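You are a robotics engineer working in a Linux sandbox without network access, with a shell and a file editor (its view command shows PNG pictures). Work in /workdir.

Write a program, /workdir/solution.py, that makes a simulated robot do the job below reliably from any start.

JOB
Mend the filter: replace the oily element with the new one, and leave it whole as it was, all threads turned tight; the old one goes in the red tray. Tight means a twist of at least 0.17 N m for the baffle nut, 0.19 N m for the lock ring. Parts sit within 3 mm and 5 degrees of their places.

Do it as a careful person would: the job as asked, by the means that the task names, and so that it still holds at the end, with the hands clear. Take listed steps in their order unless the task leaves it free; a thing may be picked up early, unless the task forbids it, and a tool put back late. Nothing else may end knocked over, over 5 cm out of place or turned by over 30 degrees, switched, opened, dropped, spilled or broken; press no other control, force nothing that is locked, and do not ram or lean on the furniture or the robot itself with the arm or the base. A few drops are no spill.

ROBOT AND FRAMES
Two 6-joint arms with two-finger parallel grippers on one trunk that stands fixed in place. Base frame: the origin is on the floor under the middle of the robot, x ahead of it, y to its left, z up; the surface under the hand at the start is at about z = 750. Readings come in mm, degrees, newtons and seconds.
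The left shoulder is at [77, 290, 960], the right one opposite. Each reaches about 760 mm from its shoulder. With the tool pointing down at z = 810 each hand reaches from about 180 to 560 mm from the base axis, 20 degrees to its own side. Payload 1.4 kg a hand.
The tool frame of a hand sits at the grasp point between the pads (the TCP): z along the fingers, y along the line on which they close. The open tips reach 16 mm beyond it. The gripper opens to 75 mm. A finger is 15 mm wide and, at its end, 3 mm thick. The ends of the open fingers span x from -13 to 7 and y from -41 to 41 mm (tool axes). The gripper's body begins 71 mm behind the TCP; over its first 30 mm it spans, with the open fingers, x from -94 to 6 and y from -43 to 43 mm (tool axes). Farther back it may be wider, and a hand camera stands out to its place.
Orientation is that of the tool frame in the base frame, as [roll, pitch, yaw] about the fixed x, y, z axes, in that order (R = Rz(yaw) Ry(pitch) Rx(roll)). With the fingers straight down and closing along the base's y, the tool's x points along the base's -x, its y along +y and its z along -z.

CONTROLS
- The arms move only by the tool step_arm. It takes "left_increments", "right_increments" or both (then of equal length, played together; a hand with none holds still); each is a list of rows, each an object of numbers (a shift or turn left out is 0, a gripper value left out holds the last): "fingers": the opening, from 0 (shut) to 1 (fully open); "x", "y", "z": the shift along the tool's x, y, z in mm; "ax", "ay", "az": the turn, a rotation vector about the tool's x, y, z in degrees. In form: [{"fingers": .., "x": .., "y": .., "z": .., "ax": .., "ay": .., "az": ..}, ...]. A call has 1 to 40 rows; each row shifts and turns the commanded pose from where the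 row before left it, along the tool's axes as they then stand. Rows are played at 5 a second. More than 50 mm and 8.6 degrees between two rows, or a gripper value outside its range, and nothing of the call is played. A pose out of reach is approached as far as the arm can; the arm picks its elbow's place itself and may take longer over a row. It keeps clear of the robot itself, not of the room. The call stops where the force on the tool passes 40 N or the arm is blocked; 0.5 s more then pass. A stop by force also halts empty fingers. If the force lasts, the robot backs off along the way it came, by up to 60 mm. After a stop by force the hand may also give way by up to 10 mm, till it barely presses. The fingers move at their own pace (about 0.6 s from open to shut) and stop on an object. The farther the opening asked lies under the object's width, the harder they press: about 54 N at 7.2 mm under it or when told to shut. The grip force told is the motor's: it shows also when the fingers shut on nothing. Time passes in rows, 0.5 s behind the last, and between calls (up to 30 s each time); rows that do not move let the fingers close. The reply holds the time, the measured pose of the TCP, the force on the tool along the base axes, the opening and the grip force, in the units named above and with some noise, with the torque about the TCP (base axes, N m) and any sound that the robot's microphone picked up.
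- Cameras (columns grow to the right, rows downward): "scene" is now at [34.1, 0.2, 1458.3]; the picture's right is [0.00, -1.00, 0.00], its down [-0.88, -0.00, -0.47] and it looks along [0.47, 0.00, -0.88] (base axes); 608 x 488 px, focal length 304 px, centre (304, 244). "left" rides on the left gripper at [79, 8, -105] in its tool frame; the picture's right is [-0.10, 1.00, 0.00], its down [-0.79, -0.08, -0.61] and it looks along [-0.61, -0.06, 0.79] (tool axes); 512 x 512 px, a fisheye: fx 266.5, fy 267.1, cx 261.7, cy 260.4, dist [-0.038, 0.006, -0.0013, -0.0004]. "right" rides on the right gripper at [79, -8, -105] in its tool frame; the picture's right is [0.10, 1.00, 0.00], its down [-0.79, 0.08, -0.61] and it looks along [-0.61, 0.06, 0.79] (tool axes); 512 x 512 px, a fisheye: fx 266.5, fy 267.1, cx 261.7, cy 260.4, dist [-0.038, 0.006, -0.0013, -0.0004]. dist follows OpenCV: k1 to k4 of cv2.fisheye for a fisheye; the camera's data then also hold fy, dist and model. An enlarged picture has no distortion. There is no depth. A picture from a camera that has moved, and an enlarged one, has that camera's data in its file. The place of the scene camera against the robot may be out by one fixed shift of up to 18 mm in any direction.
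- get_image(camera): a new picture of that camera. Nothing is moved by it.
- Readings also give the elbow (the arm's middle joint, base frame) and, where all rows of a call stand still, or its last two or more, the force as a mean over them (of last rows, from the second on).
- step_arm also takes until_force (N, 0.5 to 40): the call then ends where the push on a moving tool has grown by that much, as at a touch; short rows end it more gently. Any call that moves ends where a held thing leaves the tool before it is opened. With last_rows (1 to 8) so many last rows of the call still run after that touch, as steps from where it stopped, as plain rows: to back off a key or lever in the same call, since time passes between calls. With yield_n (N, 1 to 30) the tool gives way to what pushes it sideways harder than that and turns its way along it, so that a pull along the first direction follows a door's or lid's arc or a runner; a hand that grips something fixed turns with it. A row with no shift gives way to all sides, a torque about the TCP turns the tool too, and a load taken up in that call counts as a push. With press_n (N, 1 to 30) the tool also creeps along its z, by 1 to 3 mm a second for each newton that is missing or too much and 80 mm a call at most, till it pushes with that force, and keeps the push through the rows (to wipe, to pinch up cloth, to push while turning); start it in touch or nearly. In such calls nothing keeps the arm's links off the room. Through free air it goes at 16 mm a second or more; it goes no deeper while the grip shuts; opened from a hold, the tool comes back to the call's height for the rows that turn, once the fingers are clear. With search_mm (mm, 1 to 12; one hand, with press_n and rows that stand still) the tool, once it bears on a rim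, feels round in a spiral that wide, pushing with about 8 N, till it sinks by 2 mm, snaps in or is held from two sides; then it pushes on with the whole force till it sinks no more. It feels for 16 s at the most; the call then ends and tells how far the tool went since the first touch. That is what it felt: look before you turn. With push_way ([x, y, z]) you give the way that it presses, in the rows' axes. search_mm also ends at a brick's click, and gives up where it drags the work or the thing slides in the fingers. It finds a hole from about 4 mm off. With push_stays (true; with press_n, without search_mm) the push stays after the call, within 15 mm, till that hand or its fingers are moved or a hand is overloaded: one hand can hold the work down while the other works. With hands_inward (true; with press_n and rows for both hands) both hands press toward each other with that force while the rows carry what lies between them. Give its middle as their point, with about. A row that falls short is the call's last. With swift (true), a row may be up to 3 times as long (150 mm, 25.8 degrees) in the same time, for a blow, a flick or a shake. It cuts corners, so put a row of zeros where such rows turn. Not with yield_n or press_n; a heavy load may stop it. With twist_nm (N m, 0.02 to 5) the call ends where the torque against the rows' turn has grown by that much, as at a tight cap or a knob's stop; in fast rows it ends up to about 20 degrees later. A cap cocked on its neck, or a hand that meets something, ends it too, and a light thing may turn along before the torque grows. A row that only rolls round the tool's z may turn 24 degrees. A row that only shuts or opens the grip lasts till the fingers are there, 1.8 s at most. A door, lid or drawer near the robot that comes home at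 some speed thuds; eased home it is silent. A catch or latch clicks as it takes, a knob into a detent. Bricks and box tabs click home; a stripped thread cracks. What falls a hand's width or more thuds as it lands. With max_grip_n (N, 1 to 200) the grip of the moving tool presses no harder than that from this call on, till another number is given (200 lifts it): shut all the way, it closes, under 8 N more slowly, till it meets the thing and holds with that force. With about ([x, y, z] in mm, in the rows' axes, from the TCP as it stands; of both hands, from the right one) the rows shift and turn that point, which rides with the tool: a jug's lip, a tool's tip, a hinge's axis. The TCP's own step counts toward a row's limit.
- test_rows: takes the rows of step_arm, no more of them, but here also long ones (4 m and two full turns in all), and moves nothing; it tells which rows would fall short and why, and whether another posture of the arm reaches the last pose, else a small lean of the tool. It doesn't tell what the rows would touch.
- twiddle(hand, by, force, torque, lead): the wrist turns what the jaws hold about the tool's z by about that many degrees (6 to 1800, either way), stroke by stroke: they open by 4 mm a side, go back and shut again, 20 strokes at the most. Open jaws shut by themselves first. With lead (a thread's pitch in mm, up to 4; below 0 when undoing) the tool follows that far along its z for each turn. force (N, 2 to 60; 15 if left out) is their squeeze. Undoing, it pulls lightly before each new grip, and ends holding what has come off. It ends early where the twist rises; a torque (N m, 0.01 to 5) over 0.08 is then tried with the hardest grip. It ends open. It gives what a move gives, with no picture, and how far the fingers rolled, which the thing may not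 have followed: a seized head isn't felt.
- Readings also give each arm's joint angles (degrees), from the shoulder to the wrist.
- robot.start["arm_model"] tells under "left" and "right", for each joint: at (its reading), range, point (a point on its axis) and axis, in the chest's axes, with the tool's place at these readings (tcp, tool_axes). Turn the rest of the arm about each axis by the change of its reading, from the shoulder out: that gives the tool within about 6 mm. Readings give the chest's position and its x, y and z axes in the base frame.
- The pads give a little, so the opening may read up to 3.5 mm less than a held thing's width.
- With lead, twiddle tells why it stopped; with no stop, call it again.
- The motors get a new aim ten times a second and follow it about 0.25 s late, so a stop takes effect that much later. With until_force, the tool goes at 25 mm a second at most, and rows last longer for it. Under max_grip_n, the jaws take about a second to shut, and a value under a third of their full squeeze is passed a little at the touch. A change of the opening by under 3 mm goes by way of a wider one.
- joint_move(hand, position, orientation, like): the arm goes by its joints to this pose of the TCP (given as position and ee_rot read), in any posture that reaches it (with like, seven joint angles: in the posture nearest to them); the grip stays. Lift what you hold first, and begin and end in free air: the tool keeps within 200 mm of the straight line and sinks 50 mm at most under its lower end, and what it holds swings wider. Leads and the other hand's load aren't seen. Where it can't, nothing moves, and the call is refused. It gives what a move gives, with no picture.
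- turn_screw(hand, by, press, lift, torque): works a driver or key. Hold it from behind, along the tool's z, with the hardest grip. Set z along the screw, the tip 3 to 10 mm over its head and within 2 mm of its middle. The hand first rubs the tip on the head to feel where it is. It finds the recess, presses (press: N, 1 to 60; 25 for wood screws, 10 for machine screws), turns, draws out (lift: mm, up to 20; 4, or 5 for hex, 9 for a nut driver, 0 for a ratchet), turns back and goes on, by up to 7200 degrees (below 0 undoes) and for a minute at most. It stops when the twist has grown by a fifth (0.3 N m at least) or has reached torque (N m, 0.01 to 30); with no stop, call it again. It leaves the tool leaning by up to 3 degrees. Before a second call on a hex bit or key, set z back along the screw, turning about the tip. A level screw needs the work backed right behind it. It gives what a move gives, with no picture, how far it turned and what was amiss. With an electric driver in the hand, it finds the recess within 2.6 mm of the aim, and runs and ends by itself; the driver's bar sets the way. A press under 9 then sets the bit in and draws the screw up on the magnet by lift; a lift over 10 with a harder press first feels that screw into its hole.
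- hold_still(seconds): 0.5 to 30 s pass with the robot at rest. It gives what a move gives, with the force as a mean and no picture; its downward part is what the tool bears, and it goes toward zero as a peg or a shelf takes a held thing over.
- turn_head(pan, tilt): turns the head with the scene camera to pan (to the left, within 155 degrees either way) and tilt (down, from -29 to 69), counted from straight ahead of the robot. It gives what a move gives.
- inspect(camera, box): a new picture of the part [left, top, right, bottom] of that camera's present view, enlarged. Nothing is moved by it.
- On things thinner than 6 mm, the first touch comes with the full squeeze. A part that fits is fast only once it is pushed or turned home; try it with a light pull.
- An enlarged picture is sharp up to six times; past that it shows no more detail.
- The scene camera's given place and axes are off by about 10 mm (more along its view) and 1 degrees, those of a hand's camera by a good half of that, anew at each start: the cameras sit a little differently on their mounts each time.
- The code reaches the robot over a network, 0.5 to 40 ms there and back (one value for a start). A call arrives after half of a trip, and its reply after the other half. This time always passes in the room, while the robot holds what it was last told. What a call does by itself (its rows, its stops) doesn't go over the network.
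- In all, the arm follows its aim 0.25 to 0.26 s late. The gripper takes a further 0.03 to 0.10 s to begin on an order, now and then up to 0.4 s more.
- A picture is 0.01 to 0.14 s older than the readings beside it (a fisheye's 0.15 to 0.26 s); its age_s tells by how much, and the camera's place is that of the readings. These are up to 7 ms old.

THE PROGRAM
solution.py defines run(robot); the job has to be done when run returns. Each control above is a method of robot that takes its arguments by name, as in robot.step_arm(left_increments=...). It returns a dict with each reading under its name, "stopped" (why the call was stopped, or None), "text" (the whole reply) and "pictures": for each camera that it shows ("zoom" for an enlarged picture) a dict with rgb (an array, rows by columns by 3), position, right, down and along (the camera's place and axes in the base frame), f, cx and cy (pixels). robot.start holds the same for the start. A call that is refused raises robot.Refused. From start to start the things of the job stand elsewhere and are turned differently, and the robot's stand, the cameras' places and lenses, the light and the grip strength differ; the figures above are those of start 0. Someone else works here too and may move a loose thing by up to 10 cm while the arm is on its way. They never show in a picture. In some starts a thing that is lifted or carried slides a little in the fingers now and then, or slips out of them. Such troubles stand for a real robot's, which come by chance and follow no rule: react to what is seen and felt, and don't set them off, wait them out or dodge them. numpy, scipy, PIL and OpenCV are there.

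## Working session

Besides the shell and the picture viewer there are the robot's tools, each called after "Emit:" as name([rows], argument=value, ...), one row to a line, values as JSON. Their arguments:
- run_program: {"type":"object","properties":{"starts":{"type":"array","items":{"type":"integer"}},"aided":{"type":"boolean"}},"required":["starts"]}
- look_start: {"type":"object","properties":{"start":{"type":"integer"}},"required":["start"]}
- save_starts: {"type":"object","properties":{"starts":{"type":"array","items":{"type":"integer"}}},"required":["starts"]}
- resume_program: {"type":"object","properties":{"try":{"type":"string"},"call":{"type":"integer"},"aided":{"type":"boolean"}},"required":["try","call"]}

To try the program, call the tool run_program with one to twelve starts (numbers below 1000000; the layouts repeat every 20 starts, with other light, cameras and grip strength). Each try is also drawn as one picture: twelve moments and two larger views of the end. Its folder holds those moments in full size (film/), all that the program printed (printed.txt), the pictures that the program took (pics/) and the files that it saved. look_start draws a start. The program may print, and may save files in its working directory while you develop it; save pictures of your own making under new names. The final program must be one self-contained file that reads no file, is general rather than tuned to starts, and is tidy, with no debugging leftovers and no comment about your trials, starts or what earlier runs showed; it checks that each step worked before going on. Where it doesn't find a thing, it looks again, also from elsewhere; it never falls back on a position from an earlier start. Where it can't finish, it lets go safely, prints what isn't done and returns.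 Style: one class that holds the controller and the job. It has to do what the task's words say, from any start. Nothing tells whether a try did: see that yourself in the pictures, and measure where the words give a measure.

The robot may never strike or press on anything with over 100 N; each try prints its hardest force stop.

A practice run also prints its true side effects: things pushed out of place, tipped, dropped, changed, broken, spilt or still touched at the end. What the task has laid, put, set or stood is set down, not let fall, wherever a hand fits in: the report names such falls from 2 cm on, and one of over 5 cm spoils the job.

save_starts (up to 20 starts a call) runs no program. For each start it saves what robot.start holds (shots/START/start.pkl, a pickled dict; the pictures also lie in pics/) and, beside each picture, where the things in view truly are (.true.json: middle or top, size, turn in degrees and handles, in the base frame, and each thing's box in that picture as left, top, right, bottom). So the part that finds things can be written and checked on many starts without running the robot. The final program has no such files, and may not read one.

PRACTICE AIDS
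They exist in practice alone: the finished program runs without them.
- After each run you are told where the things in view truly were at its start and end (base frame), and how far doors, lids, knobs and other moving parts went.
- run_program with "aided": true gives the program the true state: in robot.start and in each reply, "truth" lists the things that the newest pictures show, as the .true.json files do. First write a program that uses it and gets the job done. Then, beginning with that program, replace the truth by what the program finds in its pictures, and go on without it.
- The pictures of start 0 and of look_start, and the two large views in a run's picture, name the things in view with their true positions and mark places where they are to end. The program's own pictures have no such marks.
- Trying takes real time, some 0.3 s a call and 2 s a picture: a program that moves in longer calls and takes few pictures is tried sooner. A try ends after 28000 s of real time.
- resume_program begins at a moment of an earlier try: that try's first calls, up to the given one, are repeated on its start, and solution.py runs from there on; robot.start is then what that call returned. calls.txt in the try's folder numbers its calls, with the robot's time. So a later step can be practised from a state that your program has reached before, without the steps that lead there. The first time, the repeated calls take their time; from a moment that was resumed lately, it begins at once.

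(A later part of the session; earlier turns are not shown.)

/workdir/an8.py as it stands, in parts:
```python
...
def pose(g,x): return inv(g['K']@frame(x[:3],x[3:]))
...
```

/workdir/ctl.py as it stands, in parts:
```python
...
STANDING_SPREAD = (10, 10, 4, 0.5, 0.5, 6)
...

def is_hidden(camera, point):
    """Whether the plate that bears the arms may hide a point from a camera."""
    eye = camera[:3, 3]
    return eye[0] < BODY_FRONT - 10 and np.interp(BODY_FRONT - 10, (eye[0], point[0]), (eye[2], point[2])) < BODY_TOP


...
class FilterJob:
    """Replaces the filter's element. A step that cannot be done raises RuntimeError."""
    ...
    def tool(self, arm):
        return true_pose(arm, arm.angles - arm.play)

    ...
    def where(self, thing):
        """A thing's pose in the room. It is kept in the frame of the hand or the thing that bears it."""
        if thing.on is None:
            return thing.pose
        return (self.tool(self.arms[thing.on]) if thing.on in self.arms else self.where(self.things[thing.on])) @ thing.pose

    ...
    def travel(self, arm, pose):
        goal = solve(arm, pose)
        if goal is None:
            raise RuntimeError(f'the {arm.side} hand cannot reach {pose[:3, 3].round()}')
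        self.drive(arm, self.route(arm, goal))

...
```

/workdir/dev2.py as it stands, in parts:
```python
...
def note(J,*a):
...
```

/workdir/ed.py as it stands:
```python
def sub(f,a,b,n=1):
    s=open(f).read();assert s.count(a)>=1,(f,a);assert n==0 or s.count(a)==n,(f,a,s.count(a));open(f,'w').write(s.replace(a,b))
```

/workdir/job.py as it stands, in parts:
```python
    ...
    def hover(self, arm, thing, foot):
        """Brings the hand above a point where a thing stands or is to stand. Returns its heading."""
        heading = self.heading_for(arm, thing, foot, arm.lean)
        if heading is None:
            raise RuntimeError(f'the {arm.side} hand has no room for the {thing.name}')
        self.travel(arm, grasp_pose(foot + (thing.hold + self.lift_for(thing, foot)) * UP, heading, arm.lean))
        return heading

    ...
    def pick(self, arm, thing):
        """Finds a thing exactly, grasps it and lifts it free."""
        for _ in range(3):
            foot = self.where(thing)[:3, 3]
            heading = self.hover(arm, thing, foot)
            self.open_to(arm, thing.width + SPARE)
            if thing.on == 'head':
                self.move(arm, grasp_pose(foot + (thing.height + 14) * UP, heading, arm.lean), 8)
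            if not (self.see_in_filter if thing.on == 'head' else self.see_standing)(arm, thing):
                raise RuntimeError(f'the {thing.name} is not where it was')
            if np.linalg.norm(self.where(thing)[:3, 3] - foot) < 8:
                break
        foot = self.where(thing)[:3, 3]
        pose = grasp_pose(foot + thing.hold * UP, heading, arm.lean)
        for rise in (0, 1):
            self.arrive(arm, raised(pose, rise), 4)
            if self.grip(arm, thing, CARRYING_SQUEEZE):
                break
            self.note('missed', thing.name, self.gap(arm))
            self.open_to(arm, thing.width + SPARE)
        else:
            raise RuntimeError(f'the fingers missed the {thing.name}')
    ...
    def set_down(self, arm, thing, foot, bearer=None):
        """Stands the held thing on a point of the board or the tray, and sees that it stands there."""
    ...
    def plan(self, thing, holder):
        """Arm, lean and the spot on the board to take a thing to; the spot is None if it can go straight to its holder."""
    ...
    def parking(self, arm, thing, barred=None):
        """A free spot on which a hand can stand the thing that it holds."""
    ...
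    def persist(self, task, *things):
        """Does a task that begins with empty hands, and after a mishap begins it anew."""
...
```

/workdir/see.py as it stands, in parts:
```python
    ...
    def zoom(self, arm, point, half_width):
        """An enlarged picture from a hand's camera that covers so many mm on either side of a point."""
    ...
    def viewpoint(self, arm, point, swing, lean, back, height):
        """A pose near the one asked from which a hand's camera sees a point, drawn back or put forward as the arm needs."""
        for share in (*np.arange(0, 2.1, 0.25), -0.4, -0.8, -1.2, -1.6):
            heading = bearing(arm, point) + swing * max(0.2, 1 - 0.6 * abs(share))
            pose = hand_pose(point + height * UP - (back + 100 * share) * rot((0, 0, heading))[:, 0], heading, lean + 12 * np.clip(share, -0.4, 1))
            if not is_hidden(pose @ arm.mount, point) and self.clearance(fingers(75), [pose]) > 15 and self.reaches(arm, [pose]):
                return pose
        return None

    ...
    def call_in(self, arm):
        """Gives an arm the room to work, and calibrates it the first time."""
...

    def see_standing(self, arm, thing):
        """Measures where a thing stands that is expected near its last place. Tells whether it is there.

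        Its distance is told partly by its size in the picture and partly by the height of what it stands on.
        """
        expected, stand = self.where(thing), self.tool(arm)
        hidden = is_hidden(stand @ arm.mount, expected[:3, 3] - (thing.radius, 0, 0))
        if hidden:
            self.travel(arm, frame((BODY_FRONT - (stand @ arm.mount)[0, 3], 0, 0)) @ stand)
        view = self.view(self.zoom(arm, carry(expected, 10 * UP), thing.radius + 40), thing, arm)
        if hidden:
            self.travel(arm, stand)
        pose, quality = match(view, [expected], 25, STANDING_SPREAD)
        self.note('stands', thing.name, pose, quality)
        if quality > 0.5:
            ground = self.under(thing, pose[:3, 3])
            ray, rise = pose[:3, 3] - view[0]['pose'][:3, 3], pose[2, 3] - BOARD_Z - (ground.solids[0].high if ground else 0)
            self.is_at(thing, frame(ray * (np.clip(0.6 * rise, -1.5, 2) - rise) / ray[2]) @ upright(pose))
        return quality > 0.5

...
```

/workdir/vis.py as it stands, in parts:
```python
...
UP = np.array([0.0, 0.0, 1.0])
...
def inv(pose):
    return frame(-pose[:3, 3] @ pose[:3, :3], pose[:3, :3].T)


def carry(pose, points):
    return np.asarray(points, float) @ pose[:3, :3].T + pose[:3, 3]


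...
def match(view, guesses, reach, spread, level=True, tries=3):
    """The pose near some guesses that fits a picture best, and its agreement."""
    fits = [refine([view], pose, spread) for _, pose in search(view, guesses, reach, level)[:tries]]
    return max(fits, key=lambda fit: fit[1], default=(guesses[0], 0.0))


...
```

```bash
cd /workdir && python3 - <<'EOF'
from ed import sub
sub('ctl.py','''def is_hidden(camera, point):
    """Whether the plate that bears the arms may hide a point from a camera."""
    eye = camera[:3, 3]
''','''def is_hidden(arm, pose, point):
    """Whether the plate that bears the arms may hide a point from the camera of a hand at a pose."""
    eye, point = carry(inv(arm.base), [(pose @ arm.mount)[:3, 3], point])
''')
sub('see.py','if not is_hidden(pose @ arm.mount, point) and','if not is_hidden(arm, pose, point) and')
s=open('see.py').read()
a=s.index("    def see_standing(self, arm, thing):");b=s.index("        pose, quality = match(view, [expected], 25, STANDING_SPREAD)")
s=s[:a]+'''    def see_standing(self, arm, thing):
        """Looks for a thing near its last place, from where the hand is or else from above. Tells whether it is there."""
        foot, stand = self.where(thing)[:3, 3], self.tool(arm)
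        found = not is_hidden(arm, stand, foot - (thing.radius, 0, 0)) and self.measure(arm, thing)
        above = None if found else self.viewpoint(arm, foot, 0, 5, -60, 140)
        if above is not None:
            self.travel(arm, above)
            found = self.measure(arm, thing)
            self.travel(arm, stand)
        return found

    def measure(self, arm, thing):
        """Measures where a thing stands. Tells whether the picture shows it.

        Its distance is told partly by its size in the picture and partly by the height of what it stands on.
        """
        expected = self.where(thing)
        view = self.view(self.zoom(arm, carry(expected, 10 * UP), thing.radius + 40), thing, arm)
'''+s[b:]
open('see.py','w').write(s)
EOF
cat > dev5.py <<'EOF'

def _test(self):
    for i in range(2):
        for _ in range(2):
            arm, arm.lean, spot = self.plan(self.new, self.head)
            self.call_in(arm)
        self.note('plan', arm.side, arm.lean, spot, carry(inv(arm.base), self.new.pose[:3,3]))
        self.pick(arm, self.new)
        if i == 0:
            self.set_down(arm, self.new, self.was)
    self.set_down(arm, self.new, self.parking(arm, self.new))
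_measure = FilterJob.measure
def _m(self, arm, thing):
    r = _measure(self, arm, thing)
    self.note('cam', carry(inv(arm.base), (self.tool(arm) @ arm.mount)[:3,3]).round())
    self.was = self.where(thing)[:3,3].copy()
    return r
FilterJob.measure = _m
FilterJob.steps = lambda self: [('prepare', lambda: self.persist(self.prepare)), ('test', lambda: _test(self))]
EOF
cat vis.py ctl.py see.py job.py dev2.py dev5.py > solution.py && python3 -c "compile(open('solution.py').read(),'s','exec')"
```

```text
(no output)
```

Emit:
run_program(starts=[331,311,351,302,322,310,312,318], aided=true)

```text
start 331: the program ran to its end; ended at 145 s after 192 calls; force stops 0; side effects: none; picture: runs/038_start331/film.png
truly, at the start (base frame, mm): filter head middle [372.0, 254.0, 812.0], turned -21.0 degrees; new element middle [202.0, 387.0, 772.0], turned 72.0 degrees; baffle middle [372.0, 254.0, 849.0], turned -21.0 degrees; filter bowl middle [372.0, 254.0, 843.0], turned -21.0 degrees; bowl guard middle [372.0, 254.0, 838.0], turned -21.0 degrees; baffle nut middle [372.0, 254.0, 859.0], turned -21.0 degrees; lock ring middle [372.0, 254.0, 813.0], turned -21.0 degrees; red tray top [483.0, 5.0, 763.0], turned -43.0 degrees; air filter leaflet middle [544.0, 445.0, 883.0], turned -45.0 degrees; filter kit board middle [357.0, 193.0, 757.0], turned -43.0 degrees; scrap tray middle [483.0, 5.0, 771.0], turned -43.0 degrees
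truly, at the end (base frame, mm): filter head middle [372.0, 254.0, 812.0], turned -21.0 degrees; new element middle [348.0, 99.0, 772.0], turned 33.0 degrees; baffle middle [372.0, 254.0, 849.0], turned -21.0 degrees; filter bowl middle [372.0, 254.0, 843.0], turned -21.0 degrees; bowl guard middle [372.0, 254.0, 838.0], turned -21.0 degrees; baffle nut middle [372.0, 254.0, 859.0], turned -21.0 degrees; lock ring middle [372.0, 254.0, 813.0], turned -21.0 degrees; red tray top [483.0, 5.0, 763.0], turned -43.0 degrees; air filter leaflet middle [544.0, 445.0, 883.0], turned -45.0 degrees; filter kit board middle [357.0, 193.0, 757.0], turned -43.0 degrees
truly, parts that move: batch press air lever turns from 90 (shut) to 0 (open) degrees: 0 at the start, 0 to 0 on the way, 0 at the end
188 The filter has its new element and is closed tight; the oily one is in the red tray.

start 311: the program ran to its end; ended at 103 s after 126 calls; force stops 0; side effects: none; picture: runs/038_start311/film.png
truly, at the start (base frame, mm): filter head middle [372.0, 254.0, 812.0], turned -21.0 degrees; new element middle [202.0, 387.0, 772.0], turned 72.0 degrees; baffle middle [372.0, 254.0, 849.0], turned -21.0 degrees; filter bowl middle [372.0, 254.0, 843.0], turned -21.0 degrees; bowl guard middle [372.0, 254.0, 838.0], turned -21.0 degrees; baffle nut middle [372.0, 254.0, 859.0], turned -21.0 degrees; lock ring middle [372.0, 254.0, 813.0], turned -21.0 degrees; red tray top [483.0, 5.0, 763.0], turned -43.0 degrees; filter kit board middle [357.0, 193.0, 757.0], turned -43.0 degrees; scrap tray middle [483.0, 5.0, 771.0], turned -43.0 degrees; air filter leaflet middle [544.0, 445.0, 883.0], turned -45.0 degrees
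truly, at the end (base frame, mm): filter head middle [372.0, 254.0, 812.0], turned -21.0 degrees; new element middle [202.0, 386.0, 772.0], turned 99.0 degrees; baffle middle [372.0, 254.0, 849.0], turned -21.0 degrees; filter bowl middle [372.0, 254.0, 843.0], turned -21.0 degrees; bowl guard middle [372.0, 254.0, 838.0], turned -21.0 degrees; baffle nut middle [372.0, 254.0, 859.0], turned -21.0 degrees; lock ring middle [372.0, 254.0, 813.0], turned -21.0 degrees; red tray top [483.0, 5.0, 763.0], turned -43.0 degrees; air filter leaflet middle [544.0, 445.0, 883.0], turned -45.0 degrees; filter kit board middle [357.0, 193.0, 757.0], turned -43.0 degrees
truly, parts that move: batch press air lever turns from 90 (shut) to 0 (open) degrees: 0 at the start, 0 to 0 on the way, 0 at the end
122 Stopped: the left hand fell short (out of reach). Not done: test.

start 351: the program ran to its end; ended at 146 s after 202 calls; force stops 0; side effects: none; picture: runs/038_start351/film.png
truly, at the start (base frame, mm): filter head middle [372.0, 254.0, 812.0], turned -21.0 degrees; new element middle [202.0, 387.0, 772.0], turned 72.0 degrees; baffle middle [372.0, 254.0, 849.0], turned -21.0 degrees; filter bowl middle [372.0, 254.0, 843.0], turned -21.0 degrees; bowl guard middle [372.0, 254.0, 838.0], turned -21.0 degrees; baffle nut middle [372.0, 254.0, 859.0], turned -21.0 degrees; lock ring middle [372.0, 254.0, 813.0], turned -21.0 degrees; red tray top [483.0, 5.0, 763.0], turned -43.0 degrees; filter kit board middle [357.0, 193.0, 757.0], turned -43.0 degrees; air filter leaflet middle [544.0, 445.0, 883.0], turned -45.0 degrees; scrap tray middle [483.0, 5.0, 771.0], turned -43.0 degrees
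truly, at the end (base frame, mm): filter head middle [372.0, 254.0, 812.0], turned -21.0 degrees; new element middle [385.0, 100.0, 772.0], turned -16.0 degrees; baffle middle [372.0, 254.0, 849.0], turned -21.0 degrees; filter bowl middle [372.0, 254.0, 843.0], turned -21.0 degrees; bowl guard middle [372.0, 254.0, 838.0], turned -21.0 degrees; baffle nut middle [372.0, 254.0, 859.0], turned -21.0 degrees; lock ring middle [372.0, 254.0, 813.0], turned -21.0 degrees; red tray top [483.0, 5.0, 763.0], turned -43.0 degrees; air filter leaflet middle [544.0, 445.0, 883.0], turned -45.0 degrees; filter kit board middle [357.0, 193.0, 757.0], turned -43.0 degrees
truly, parts that move: batch press air lever turns from 90 (shut) to 0 (open) degrees: 0 at the start, 0 to 0 on the way, 0 at the end
198 The filter has its new element and is closed tight; the oily one is in the red tray.

start 302: the program ran to its end; ended at 132 s after 253 calls; force stops 0; side effects: none; picture: runs/038_start302/film.png
truly, at the start (base frame, mm): filter head middle [310.0, 142.0, 812.0], turned -42.0 degrees; new element middle [209.0, 258.0, 772.0], turned 43.0 degrees; baffle middle [310.0, 142.0, 849.0], turned -42.0 degrees; filter bowl middle [310.0, 142.0, 843.0], turned -42.0 degrees; bowl guard middle [310.0, 142.0, 838.0], turned -42.0 degrees; baffle nut middle [310.0, 142.0, 859.0], turned -42.0 degrees; lock ring middle [310.0, 142.0, 813.0], turned -42.0 degrees; red tray top [448.0, -56.0, 763.0], turned -45.0 degrees; air filter leaflet middle [509.0, 410.0, 883.0], turned -45.0 degrees; scrap tray middle [448.0, -56.0, 771.0], turned -45.0 degrees; filter kit board middle [329.0, 135.0, 757.0], turned -45.0 degrees; piping chart middle [628.0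, 572.0, 867.0], turned -45.0 degrees
truly, at the end (base frame, mm): filter head middle [310.0, 142.0, 812.0], turned -42.0 degrees; new element middle [325.0, 299.0, 772.0], turned 58.0 degrees; baffle middle [310.0, 142.0, 849.0], turned -42.0 degrees; filter bowl middle [310.0, 142.0, 843.0], turned -42.0 degrees; bowl guard middle [310.0, 142.0, 838.0], turned -42.0 degrees; baffle nut middle [310.0, 142.0, 859.0], turned -42.0 degrees; lock ring middle [310.0, 142.0, 813.0], turned -42.0 degrees; red tray top [448.0, -56.0, 763.0], turned -45.0 degrees; air filter leaflet middle [509.0, 410.0, 883.0], turned -45.0 degrees; filter kit board middle [329.0, 135.0, 757.0], turned -45.0 degrees; piping chart middle [628.0, 572.0, 867.0], turned -45.0 degrees
249 The filter has its new element and is closed tight; the oily one is in the red tray.

start 322: the program ran to its end; ended at 133 s after 249 calls; force stops 0; side effects: none; picture: runs/038_start322/film.png
truly, at the start (base frame, mm): filter head middle [310.0, 142.0, 812.0], turned -42.0 degrees; new element middle [209.0, 258.0, 772.0], turned 43.0 degrees; baffle middle [310.0, 142.0, 849.0], turned -42.0 degrees; filter bowl middle [310.0, 142.0, 843.0], turned -42.0 degrees; bowl guard middle [310.0, 142.0, 838.0], turned -42.0 degrees; baffle nut middle [310.0, 142.0, 859.0], turned -42.0 degrees; lock ring middle [310.0, 142.0, 813.0], turned -42.0 degrees; red tray top [448.0, -56.0, 763.0], turned -45.0 degrees; scrap tray middle [448.0, -56.0, 771.0], turned -45.0 degrees; filter kit board middle [329.0, 135.0, 757.0], turned -45.0 degrees; air filter leaflet middle [509.0, 410.0, 883.0], turned -45.0 degrees
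truly, at the end (base frame, mm): filter head middle [310.0, 142.0, 812.0], turned -42.0 degrees; new element middle [466.0, 148.0, 772.0], turned 88.0 degrees; baffle middle [310.0, 142.0, 849.0], turned -42.0 degrees; filter bowl middle [310.0, 142.0, 843.0], turned -42.0 degrees; bowl guard middle [310.0, 142.0, 838.0], turned -42.0 degrees; baffle nut middle [310.0, 142.0, 859.0], turned -42.0 degrees; lock ring middle [310.0, 142.0, 813.0], turned -42.0 degrees; red tray top [448.0, -56.0, 763.0], turned -45.0 degrees; air filter leaflet middle [509.0, 410.0, 883.0], turned -45.0 degrees; filter kit board middle [329.0, 135.0, 757.0], turned -45.0 degrees; piping chart middle [628.0, 572.0, 867.0], turned -45.0 degrees
245 The filter has its new element and is closed tight; the oily one is in the red tray.

start 310: the program ran to its end; ended at 148 s after 124 calls; force stops 0; side effects: none; picture: runs/038_start310/film.png
truly, at the start (base frame, mm): filter head middle [354.0, 40.0, 812.0], turned -47.0 degrees; new element middle [224.0, 228.0, 772.0], turned 149.0 degrees; baffle middle [354.0, 40.0, 849.0], turned -47.0 degrees; filter bowl middle [354.0, 40.0, 843.0], turned -47.0 degrees; bowl guard middle [354.0, 40.0, 838.0], turned -47.0 degrees; baffle nut middle [354.0, 40.0, 859.0], turned -47.0 degrees; lock ring middle [354.0, 40.0, 813.0], turned -47.0 degrees; red tray top [497.0, -159.0, 763.0], turned -44.0 degrees; filter kit board middle [373.0, 30.0, 757.0], turned -44.0 degrees; scrap tray middle [497.0, -159.0, 771.0], turned -44.0 degrees; air filter leaflet middle [522.0, 288.0, 883.0], turned -46.0 degrees
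truly, at the end (base frame, mm): filter head middle [354.0, 40.0, 812.0], turned -47.0 degrees; new element middle [334.0, 196.0, 772.0], turned 125.0 degrees; baffle middle [354.0, 40.0, 849.0], turned -47.0 degrees; filter bowl middle [354.0, 40.0, 843.0], turned -47.0 degrees; bowl guard middle [354.0, 40.0, 838.0], turned -47.0 degrees; baffle nut middle [354.0, 40.0, 859.0], turned -47.0 degrees; lock ring middle [354.0, 40.0, 813.0], turned -47.0 degrees; oily element middle [354.0, 40.0, 832.0], turned -47.0 degrees; red tray top [497.0, -159.0, 763.0], turned -44.0 degrees; air filter leaflet middle [522.0, 288.0, 883.0], turned -46.0 degrees; batch press air lever middle [258.0, 711.0, 794.0], turned to 0.0 degrees (shut 90.0, open 0.0); scrap tray middle [497.0, -159.0, 771.0], turned -44.0 degrees; piping chart middle [664.0, 466.0, 867.0], turned -45.0 degrees
truly, parts that move: batch press air lever turns from 90 (shut) to 0 (open) degrees: 0 at the start, 0 to 0 on the way, 0 at the end
120 The filter has its new element and is closed tight; the oily one is in the red tray.

start 312: the program ran to its end; ended at 145 s after 118 calls; force stops 0; side effects: none; picture: runs/038_start312/film.png
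truly, at the start (base frame, mm): filter head middle [373.0, 110.0, 812.0], turned -24.0 degrees; new element middle [225.0, 53.0, 772.0], turned -89.0 degrees; baffle middle [373.0, 110.0, 849.0], turned -24.0 degrees; filter bowl middle [373.0, 110.0, 843.0], turned -24.0 degrees; bowl guard middle [373.0, 110.0, 838.0], turned -24.0 degrees; baffle nut middle [373.0, 110.0, 859.0], turned -24.0 degrees; lock ring middle [373.0, 110.0, 813.0], turned -24.0 degrees; red tray top [499.0, -174.0, 763.0], turned -46.0 degrees; filter kit board middle [384.0, 20.0, 757.0], turned -46.0 degrees; air filter leaflet middle [580.0, 268.0, 883.0], turned -45.0 degrees; scrap tray middle [499.0, -174.0, 771.0], turned -46.0 degrees
truly, at the end (base frame, mm): filter head middle [373.0, 110.0, 812.0], turned -24.0 degrees; new element middle [309.0, -36.0, 772.0], turned -135.0 degrees; baffle middle [373.0, 110.0, 849.0], turned -24.0 degrees; filter bowl middle [373.0, 110.0, 843.0], turned -24.0 degrees; bowl guard middle [373.0, 110.0, 838.0], turned -24.0 degrees; baffle nut middle [373.0, 110.0, 859.0], turned -24.0 degrees; lock ring middle [373.0, 110.0, 813.0], turned -24.0 degrees; red tray top [499.0, -174.0, 763.0], turned -46.0 degrees; batch press air lever middle [294.0, 676.0, 794.0], turned to 0.0 degrees (shut 90.0, open 0.0); air filter leaflet middle [580.0, 268.0, 883.0], turned -45.0 degrees; scrap tray middle [499.0, -174.0, 771.0], turned -46.0 degrees
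truly, parts that move: batch press air lever turns from 90 (shut) to 0 (open) degrees: 0 at the start, 0 to 0 on the way, 0 at the end
114 The filter has its new element and is closed tight; the oily one is in the red tray.

start 318: the program ran to its end; ended at 120 s after 100 calls; force stops 0; side effects: none; picture: runs/038_start318/film.png
truly, at the start (base frame, mm): filter head middle [359.0, 6.0, 812.0], turned -46.0 degrees; new element middle [240.0, 89.0, 772.0], turned -160.0 degrees; baffle middle [359.0, 6.0, 849.0], turned -46.0 degrees; filter bowl middle [359.0, 6.0, 843.0], turned -46.0 degrees; bowl guard middle [359.0, 6.0, 838.0], turned -46.0 degrees; baffle nut middle [359.0, 6.0, 859.0], turned -46.0 degrees; lock ring middle [359.0, 6.0, 813.0], turned -46.0 degrees; red tray top [477.0, -145.0, 763.0], turned -46.0 degrees; filter kit board middle [361.0, 48.0, 757.0], turned -46.0 degrees; scrap tray middle [477.0, -145.0, 771.0], turned -46.0 degrees; air filter leaflet middle [544.0, 304.0, 883.0], turned -45.0 degrees
truly, at the end (base frame, mm): filter head middle [359.0, 6.0, 812.0], turned -46.0 degrees; new element middle [406.0, 160.0, 772.0], turned -130.0 degrees; baffle middle [359.0, 6.0, 849.0], turned -46.0 degrees; filter bowl middle [359.0, 6.0, 843.0], turned -46.0 degrees; bowl guard middle [359.0, 6.0, 838.0], turned -46.0 degrees; baffle nut middle [359.0, 6.0, 859.0], turned -46.0 degrees; lock ring middle [359.0, 6.0, 813.0], turned -46.0 degrees; oily element middle [359.0, 6.0, 832.0], turned -46.0 degrees; red tray top [477.0, -145.0, 763.0], turned -46.0 degrees; air filter leaflet middle [544.0, 304.0, 883.0], turned -45.0 degrees; batch press air lever middle [258.0, 711.0, 794.0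], turned to 0.0 degrees (shut 90.0, open 0.0); scrap tray middle [477.0, -145.0, 771.0], turned -46.0 degrees; piping chart middle [664.0, 466.0, 867.0], turned -45.0 degrees; filter kit board middle [361.0, 48.0, 757.0], turned -46.0 degrees
truly, parts that move: batch press air lever turns from 90 (shut) to 0 (open) degrees: 0 at the start, 0 to 0 on the way, 0 at the end
96 The filter has its new element and is closed tight; the oily one is in the red tray.
```

```bash
cd /workdir; for s in 331 311 351 302 322 310 312 318; do echo == $s; grep -E " (plan|stands|cam|grip|held|says:|PRINT|missed) " runs/038_start$s/notes.txt | grep -v "stops so far.*N$" | sed 's/ TRUE.* rel \(\[[^]]*\]\) est rel/ rel \1 est/; s/new element//' | cut -c1-170 | head -9; done; echo; tail -12 runs/038_start311/notes.txt | cut -c1-330
```

```text
== 331
84 56s plan left 0 None [198.34 378.76 755.94]
95 65s stands  [230.5 383.9 759.4][ 0.2  0.8 -2.3] 0.86 rel [-170.  133.] est [-171.2  134.6    0.4]
95 65s cam [169. 377. 991.]
99 72s grip  [1.6 0.4 0.5][ 0.1  0.1 -0.2] 27.00
103 77s held  [-1.3  0.   1.6][ 0.4 -0.6 -0. ] 0.64 rel [-170.  133.] est [-172.2  133.7   47.9]
108 80s held  [ 0.3 -0.1 -0.3][-0.1  0.1  0. ] 0.65 rel [-171.  133.] est [-172.5  134.1   47.3]
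118 91s stands  [230.6 384.3 759.6][ 0.2  0.8 -0. ] 0.85 rel [-170.  133.] est [-171.   135.     0.6]
118 91s cam [169. 378. 992.]
156 94s plan left 0 None [199.26 381.73 756.31]
== 311
85 58s plan left 0 None [198.16 379.6  756.61]
96 67s stands  [212.7 397.1 758.4][-0.2  0.3  1.7] 0.62 rel [-170.  133.] est [-171.8  133.7   -0.6]
96 67s cam [176. 381. 993.]
100 75s grip  [2.9 0.2 1.5][0.1 0.5 0.2] 26.90
104 80s held  [-1.7 -0.4  2.2][-0.9 -0.5 -0. ] 0.62 rel [-168.  134.] est [-170.1  132.6   48.9]
109 83s held  [-0.1  0.1 -0.2][-0.3  0.4 -0. ] 0.67 rel [-169.  134.] est [-171.9  133.8   48.5]
119 95s stands  [213.1 395.2 760.3][0.2 0.5 0. ] 0.73 rel [-170.  132.] est [-171.4  131.8    1.3]
119 95s cam [177. 382. 992.]
121 step_arm says: left hand out of reach, approached as far as the arm can: row 6 (row 6: the arm would meet the robot's body; short by 5.0 mm and 0.0 degrees)
== 351
85 58s plan left 0 None [191.94 369.17 754.91]
96 66s stands  [216.1 402.  759.7][  0.2   0.7 -12.8] 0.82 rel [-170.  133.] est [-166.6  141.2    0.7]
96 66s cam [157. 358. 998.]
107 74s stands  [216.5 401.9 758.9][ -0.    0.8 -12.7] 0.81 rel [-170.  133.] est [-166.1  141.    -0.1]
107 74s cam [166. 365. 996.]
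111 82s grip  [ 2.3 -0.3  1.2][0.2 0.4 0.4] 26.50
115 87s held  [-1.  -0.9  1.3][ 0.5 -0.5 -0. ] 0.57 rel [-170.  133.] est [-167.4  140.2   48.3]
122 90s held  [-0.4 -0.  -0. ][ 0.1  0.9 -0. ] 0.54 rel [-168.  135.] est [-164.9  141.7   48.7]
132 102s stands  [216.5 403.  759.1][ 0.1  0.9 -0.2] 0.82 rel [-170.  134.] est [-166.1  142.1    0.1]
== 302
122 57s plan left -14 None [210.39 260.37 759.49]
128 64s stands  [211.6 257.7 760.3][0.3 0.4 4.8] 0.78 rel [-101.  116.] est [-103.4  116.     1.3]
128 64s cam [166. 284. 955.]
134 79s grip  [-0.7  0.3  0.2][ 0.   0.2 -0. ] 27.00
138 84s held  [ 0.4 -0.1 -0.1][-0.2 -0.3  0. ] 0.68 rel [-101.  117.] est [-103.3  116.8   45.8]
143 86s held  [ 0.   0.  -0.1][ 0.   0.1 -0. ] 0.67 rel [-101.  116.] est [-103.4  116.4   46.5]
150 95s stands  [208.6 258.4 760.5][0.2 0.4 0. ] 0.77 rel [-104.  117.] est [-106.4  116.7    1.5]
150 95s cam [168. 284. 957.]
224 95s plan left -14 None [207.79 262.67 760.38]
== 322
122 58s plan left -14 None [211.7  257.08 758.09]
128 66s stands  [207.5 259.1 760.6][ 0.1  0.5 -1.2] 0.84 rel [-101.  116.] est [-102.1  117.2    1.6]
128 66s cam [164. 280. 952.]
132 77s grip  [0.  0.  0.4][ 0.   0.  -0.1] 26.90
136 81s held  [ 0.2 -0.1  0.1][-0.5 -0.3 -0. ] 0.66 rel [-101.  116.] est [-101.9  117.1   46.4]
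141 84s held  [0.  0.2 0.1][-0.  0. -0.] 0.68 rel [-101.  115.] est [-101.5  117.1   47.1]
148 94s stands  [203.5 260.4 760.7][ 0.2  0.5 -0. ] 0.84 rel [-105.  117.] est [-106.   118.5    1.7]
148 94s cam [161. 281. 953.]
222 94s plan left -14 None [205.71 260.98 759.13]
== 310
47 61s plan left 12 None [242.21 226.64 747.71]
57 71s stands  [209.7 232.5 760.6][ 0.3  0.5 -5.8] 0.75 rel [-130.  188.] est [-130.8  190.6    1.6]
57 71s cam [221. 242. 981.]
63 84s grip  [-0.2  0.5 -0.6][ 0.  -0.  -0.2] 27.00
67 88s held  [ 0.8 -0.4  0.8][-1.5  0.  -0. ] 0.68 rel [-131.  187.] est [-130.2  190.1   46.3]
73 91s held  [-0.2  0.2  0.3][ 0.6 -0.  -0. ] 0.68 rel [-130.  187.] est [-130.3  190.4   46.7]
83 103s stands  [206.9 230.7 760.7][ 0.3  0.4 -0.2] 0.72 rel [-133.  186.] est [-133.6  188.8    1.7]
83 103s cam [221. 242. 982.]
89 106s plan left 12 None [240.76 222.91 748.77]
== 312
47 59s plan left 12 None [222.62  48.34 754.12]
57 69s stands  [227.5  46.7 759. ][0.4 0.  7.8] 0.77 rel [-148.  -57.] est [-149.3  -57.3   -0.1]
57 69s cam [219.  73. 990.]
61 77s grip  [0.6 1.1 1.1][-0.3  0.4 -0.2] 27.00
65 82s held  [-0.7  0.2  0.5][-0.2 -0.5  0. ] 0.68 rel [-150.  -57.] est [-150.7  -56.3   46.6]
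70 85s held  [-0.2  0.2  0.2][-0.4  0.3 -0. ] 0.78 rel [-149.  -57.] est [-150.1  -56.3   47.9]
77 94s stands  [226.6  47.9 760. ][-0.3 -0.1  0.3] 0.89 rel [-149.  -57.] est [-150.2  -56.2    1. ]
77 94s cam [178. 138. 913.]
81 94s plan left 12 None [222.68  53.5  754.7 ]
== 318
47 61s plan left 12 None [223.44  88.52 753.46]
53 67s stands  [255.7  98.4 760. ][ -0.2  -0.2 -10.8] 0.92 rel [-119.   83.] est [-121.1   85.4    1. ]
53 67s cam [170. 169. 905.]
55 72s grip  [ 1.3 -0.1 -0.4][-0.   0.4  0.1] 26.50
59 77s held  [-0.7  0.8  0.6][-0.3 -0.6  0. ] 0.79 rel [-120.   85.] est [-121.4   87.1   45.7]
64 79s held  [-0.1  0.   0.3][-0.1  0.  -0. ] 0.79 rel [-119.   84.] est [-121.2   85.9   46.3]
71 88s stands  [256.8  99.3 760.1][-0.2 -0.2  0.6] 0.93 rel [-118.   84.] est [-120.    86.3    1.1]
71 88s cam [170. 169. 909.]
73 88s plan left 12 None [224.9   90.34 754.09]

45 58s STEP test
85 58s plan left 0 None [198.16 379.6  756.61]
96 67s stands new element [212.7 397.1 758.4][-0.2  0.3  1.7] 0.62 TRUE [202.0, 387.0, 0.0] tilt 0 rel [-170.  133.] est rel [-171.8  133.7   -0.6]
96 67s cam [176. 381. 993.]
100 75s grip new element [2.9 0.2 1.5][0.1 0.5 0.2] 26.90
104 80s held new element [-1.7 -0.4  2.2][-0.9 -0.5 -0. ] 0.62 TRUE [204.0, 388.0, 47.0] tilt 2 rel [-168.  134.] est rel [-170.1  132.6   48.9]
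109 83s held new element [-0.1  0.1 -0.2][-0.3  0.4 -0. ] 0.67 TRUE [203.0, 388.0, 47.0] tilt 1 rel [-169.  134.] est rel [-171.9  133.8   48.5]
111 87s down new element [211.9 395.3 759.2][-0.4  0.1 27.6] [-1.3, 0.3, 7.4]
119 95s stands new element [213.1 395.2 760.3][0.2 0.5 0. ] 0.73 TRUE [202.0, 386.0, 0.0] tilt 0 rel [-170.  132.] est rel [-171.4  131.8    1.3]
119 95s cam [177. 382. 992.]
121 step_arm says: left hand out of reach, approached as far as the arm can: row 6 (row 6: the arm would meet the robot's body; short by 5.0 mm and 0.0 degrees)
122 PRINT Stopped: the left hand fell short (out of reach). Not done: test.
```

```bash
cd /workdir && python3 - <<'EOF'
from ed import sub
s=open('see.py').read()
a=s.index("        foot, stand = self.where(thing)[:3, 3], self.tool(arm)\n        found = not is_hidden");b=s.index("    def measure(self, arm, thing):")
s=s[:a]+'''        foot = self.where(thing)[:3, 3]
        if not is_hidden(arm, self.tool(arm), foot - (thing.radius, 0, 0)) and self.measure(arm, thing):
            return True
        above = self.viewpoint(arm, foot, 0, 5, -60, 140)
        if above is None:
            return False
        self.travel(arm, above)
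        return self.measure(arm, thing)

'''+s[b:]
open('see.py','w').write(s)
sub('job.py','''            if not (self.see_in_filter if thing.on == 'head' else self.see_standing)(arm, thing):
                raise RuntimeError(f'the {thing.name} is not where it was')
            if np.linalg.norm(self.where(thing)[:3, 3] - foot) < 8:
                break
        foot = self.where(thing)[:3, 3]
''','''            stand = self.tool(arm)[:3, 3]
            if not (self.see_in_filter if thing.on == 'head' else self.see_standing)(arm, thing):
                raise RuntimeError(f'the {thing.name} is not where it was')
            if np.linalg.norm(self.where(thing)[:3, 3] - foot) < 8:
                break
        foot = self.where(thing)[:3, 3]
        if np.linalg.norm(self.tool(arm)[:3, 3] - stand) > 15:
            heading = self.hover(arm, thing, foot)
''')
EOF
python3 mkf.py && mkdir -p bak/v039 && cp vis.py ctl.py see.py job.py solution.py bak/v039/ && md5sum solution.py && diff bak/v035/solution.py solution.py
```

```text
unused method __init__
unused global run
unused local tool self
unused local above self
unused local is_resting self
unused local attitudes self
1510 lines; longest 148
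8a74fee4f3007e2702b5be6555d2434b  solution.py
479,481c479,481
< def is_hidden(camera, point):
<     """Whether the plate that bears the arms may hide a point from a camera."""
<     eye = camera[:3, 3]
---
> def is_hidden(arm, pose, point):
>     """Whether the plate that bears the arms may hide a point from the camera of a hand at a pose."""
>     eye, point = carry(inv(arm.base), [(pose @ arm.mount)[:3, 3], point])
927c927
<             if not is_hidden(pose @ arm.mount, point) and self.clearance(fingers(75), [pose]) > 15 and self.reaches(arm, [pose]):
---
>             if not is_hidden(arm, pose, point) and self.clearance(fingers(75), [pose]) > 15 and self.reaches(arm, [pose]):
1029c1029,1040
<         """Measures where a thing stands that is expected near its last place. Tells whether it is there.
---
>         """Looks for a thing near its last place, from where the hand is or else from above. Tells whether it is there."""
>         foot = self.where(thing)[:3, 3]
>         if not is_hidden(arm, self.tool(arm), foot - (thing.radius, 0, 0)) and self.measure(arm, thing):
>             return True
>         above = self.viewpoint(arm, foot, 0, 5, -60, 140)
>         if above is None:
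>             return False
>         self.travel(arm, above)
>         return self.measure(arm, thing)
> 
>     def measure(self, arm, thing):
>         """Measures where a thing stands. Tells whether the picture shows it.
1033,1036c1044
<         expected, stand = self.where(thing), self.tool(arm)
<         hidden = is_hidden(stand @ arm.mount, expected[:3, 3] - (thing.radius, 0, 0))
<         if hidden:
<             self.travel(arm, frame((BODY_FRONT - (stand @ arm.mount)[0, 3], 0, 0)) @ stand)
---
>         expected = self.where(thing)
1038,1039d1045
<         if hidden:
<             self.travel(arm, stand)
1120a1127
>             stand = self.tool(arm)[:3, 3]
1125a1133,1134
>         if np.linalg.norm(self.tool(arm)[:3, 3] - stand) > 15:
>             heading = self.hover(arm, thing, foot)
```

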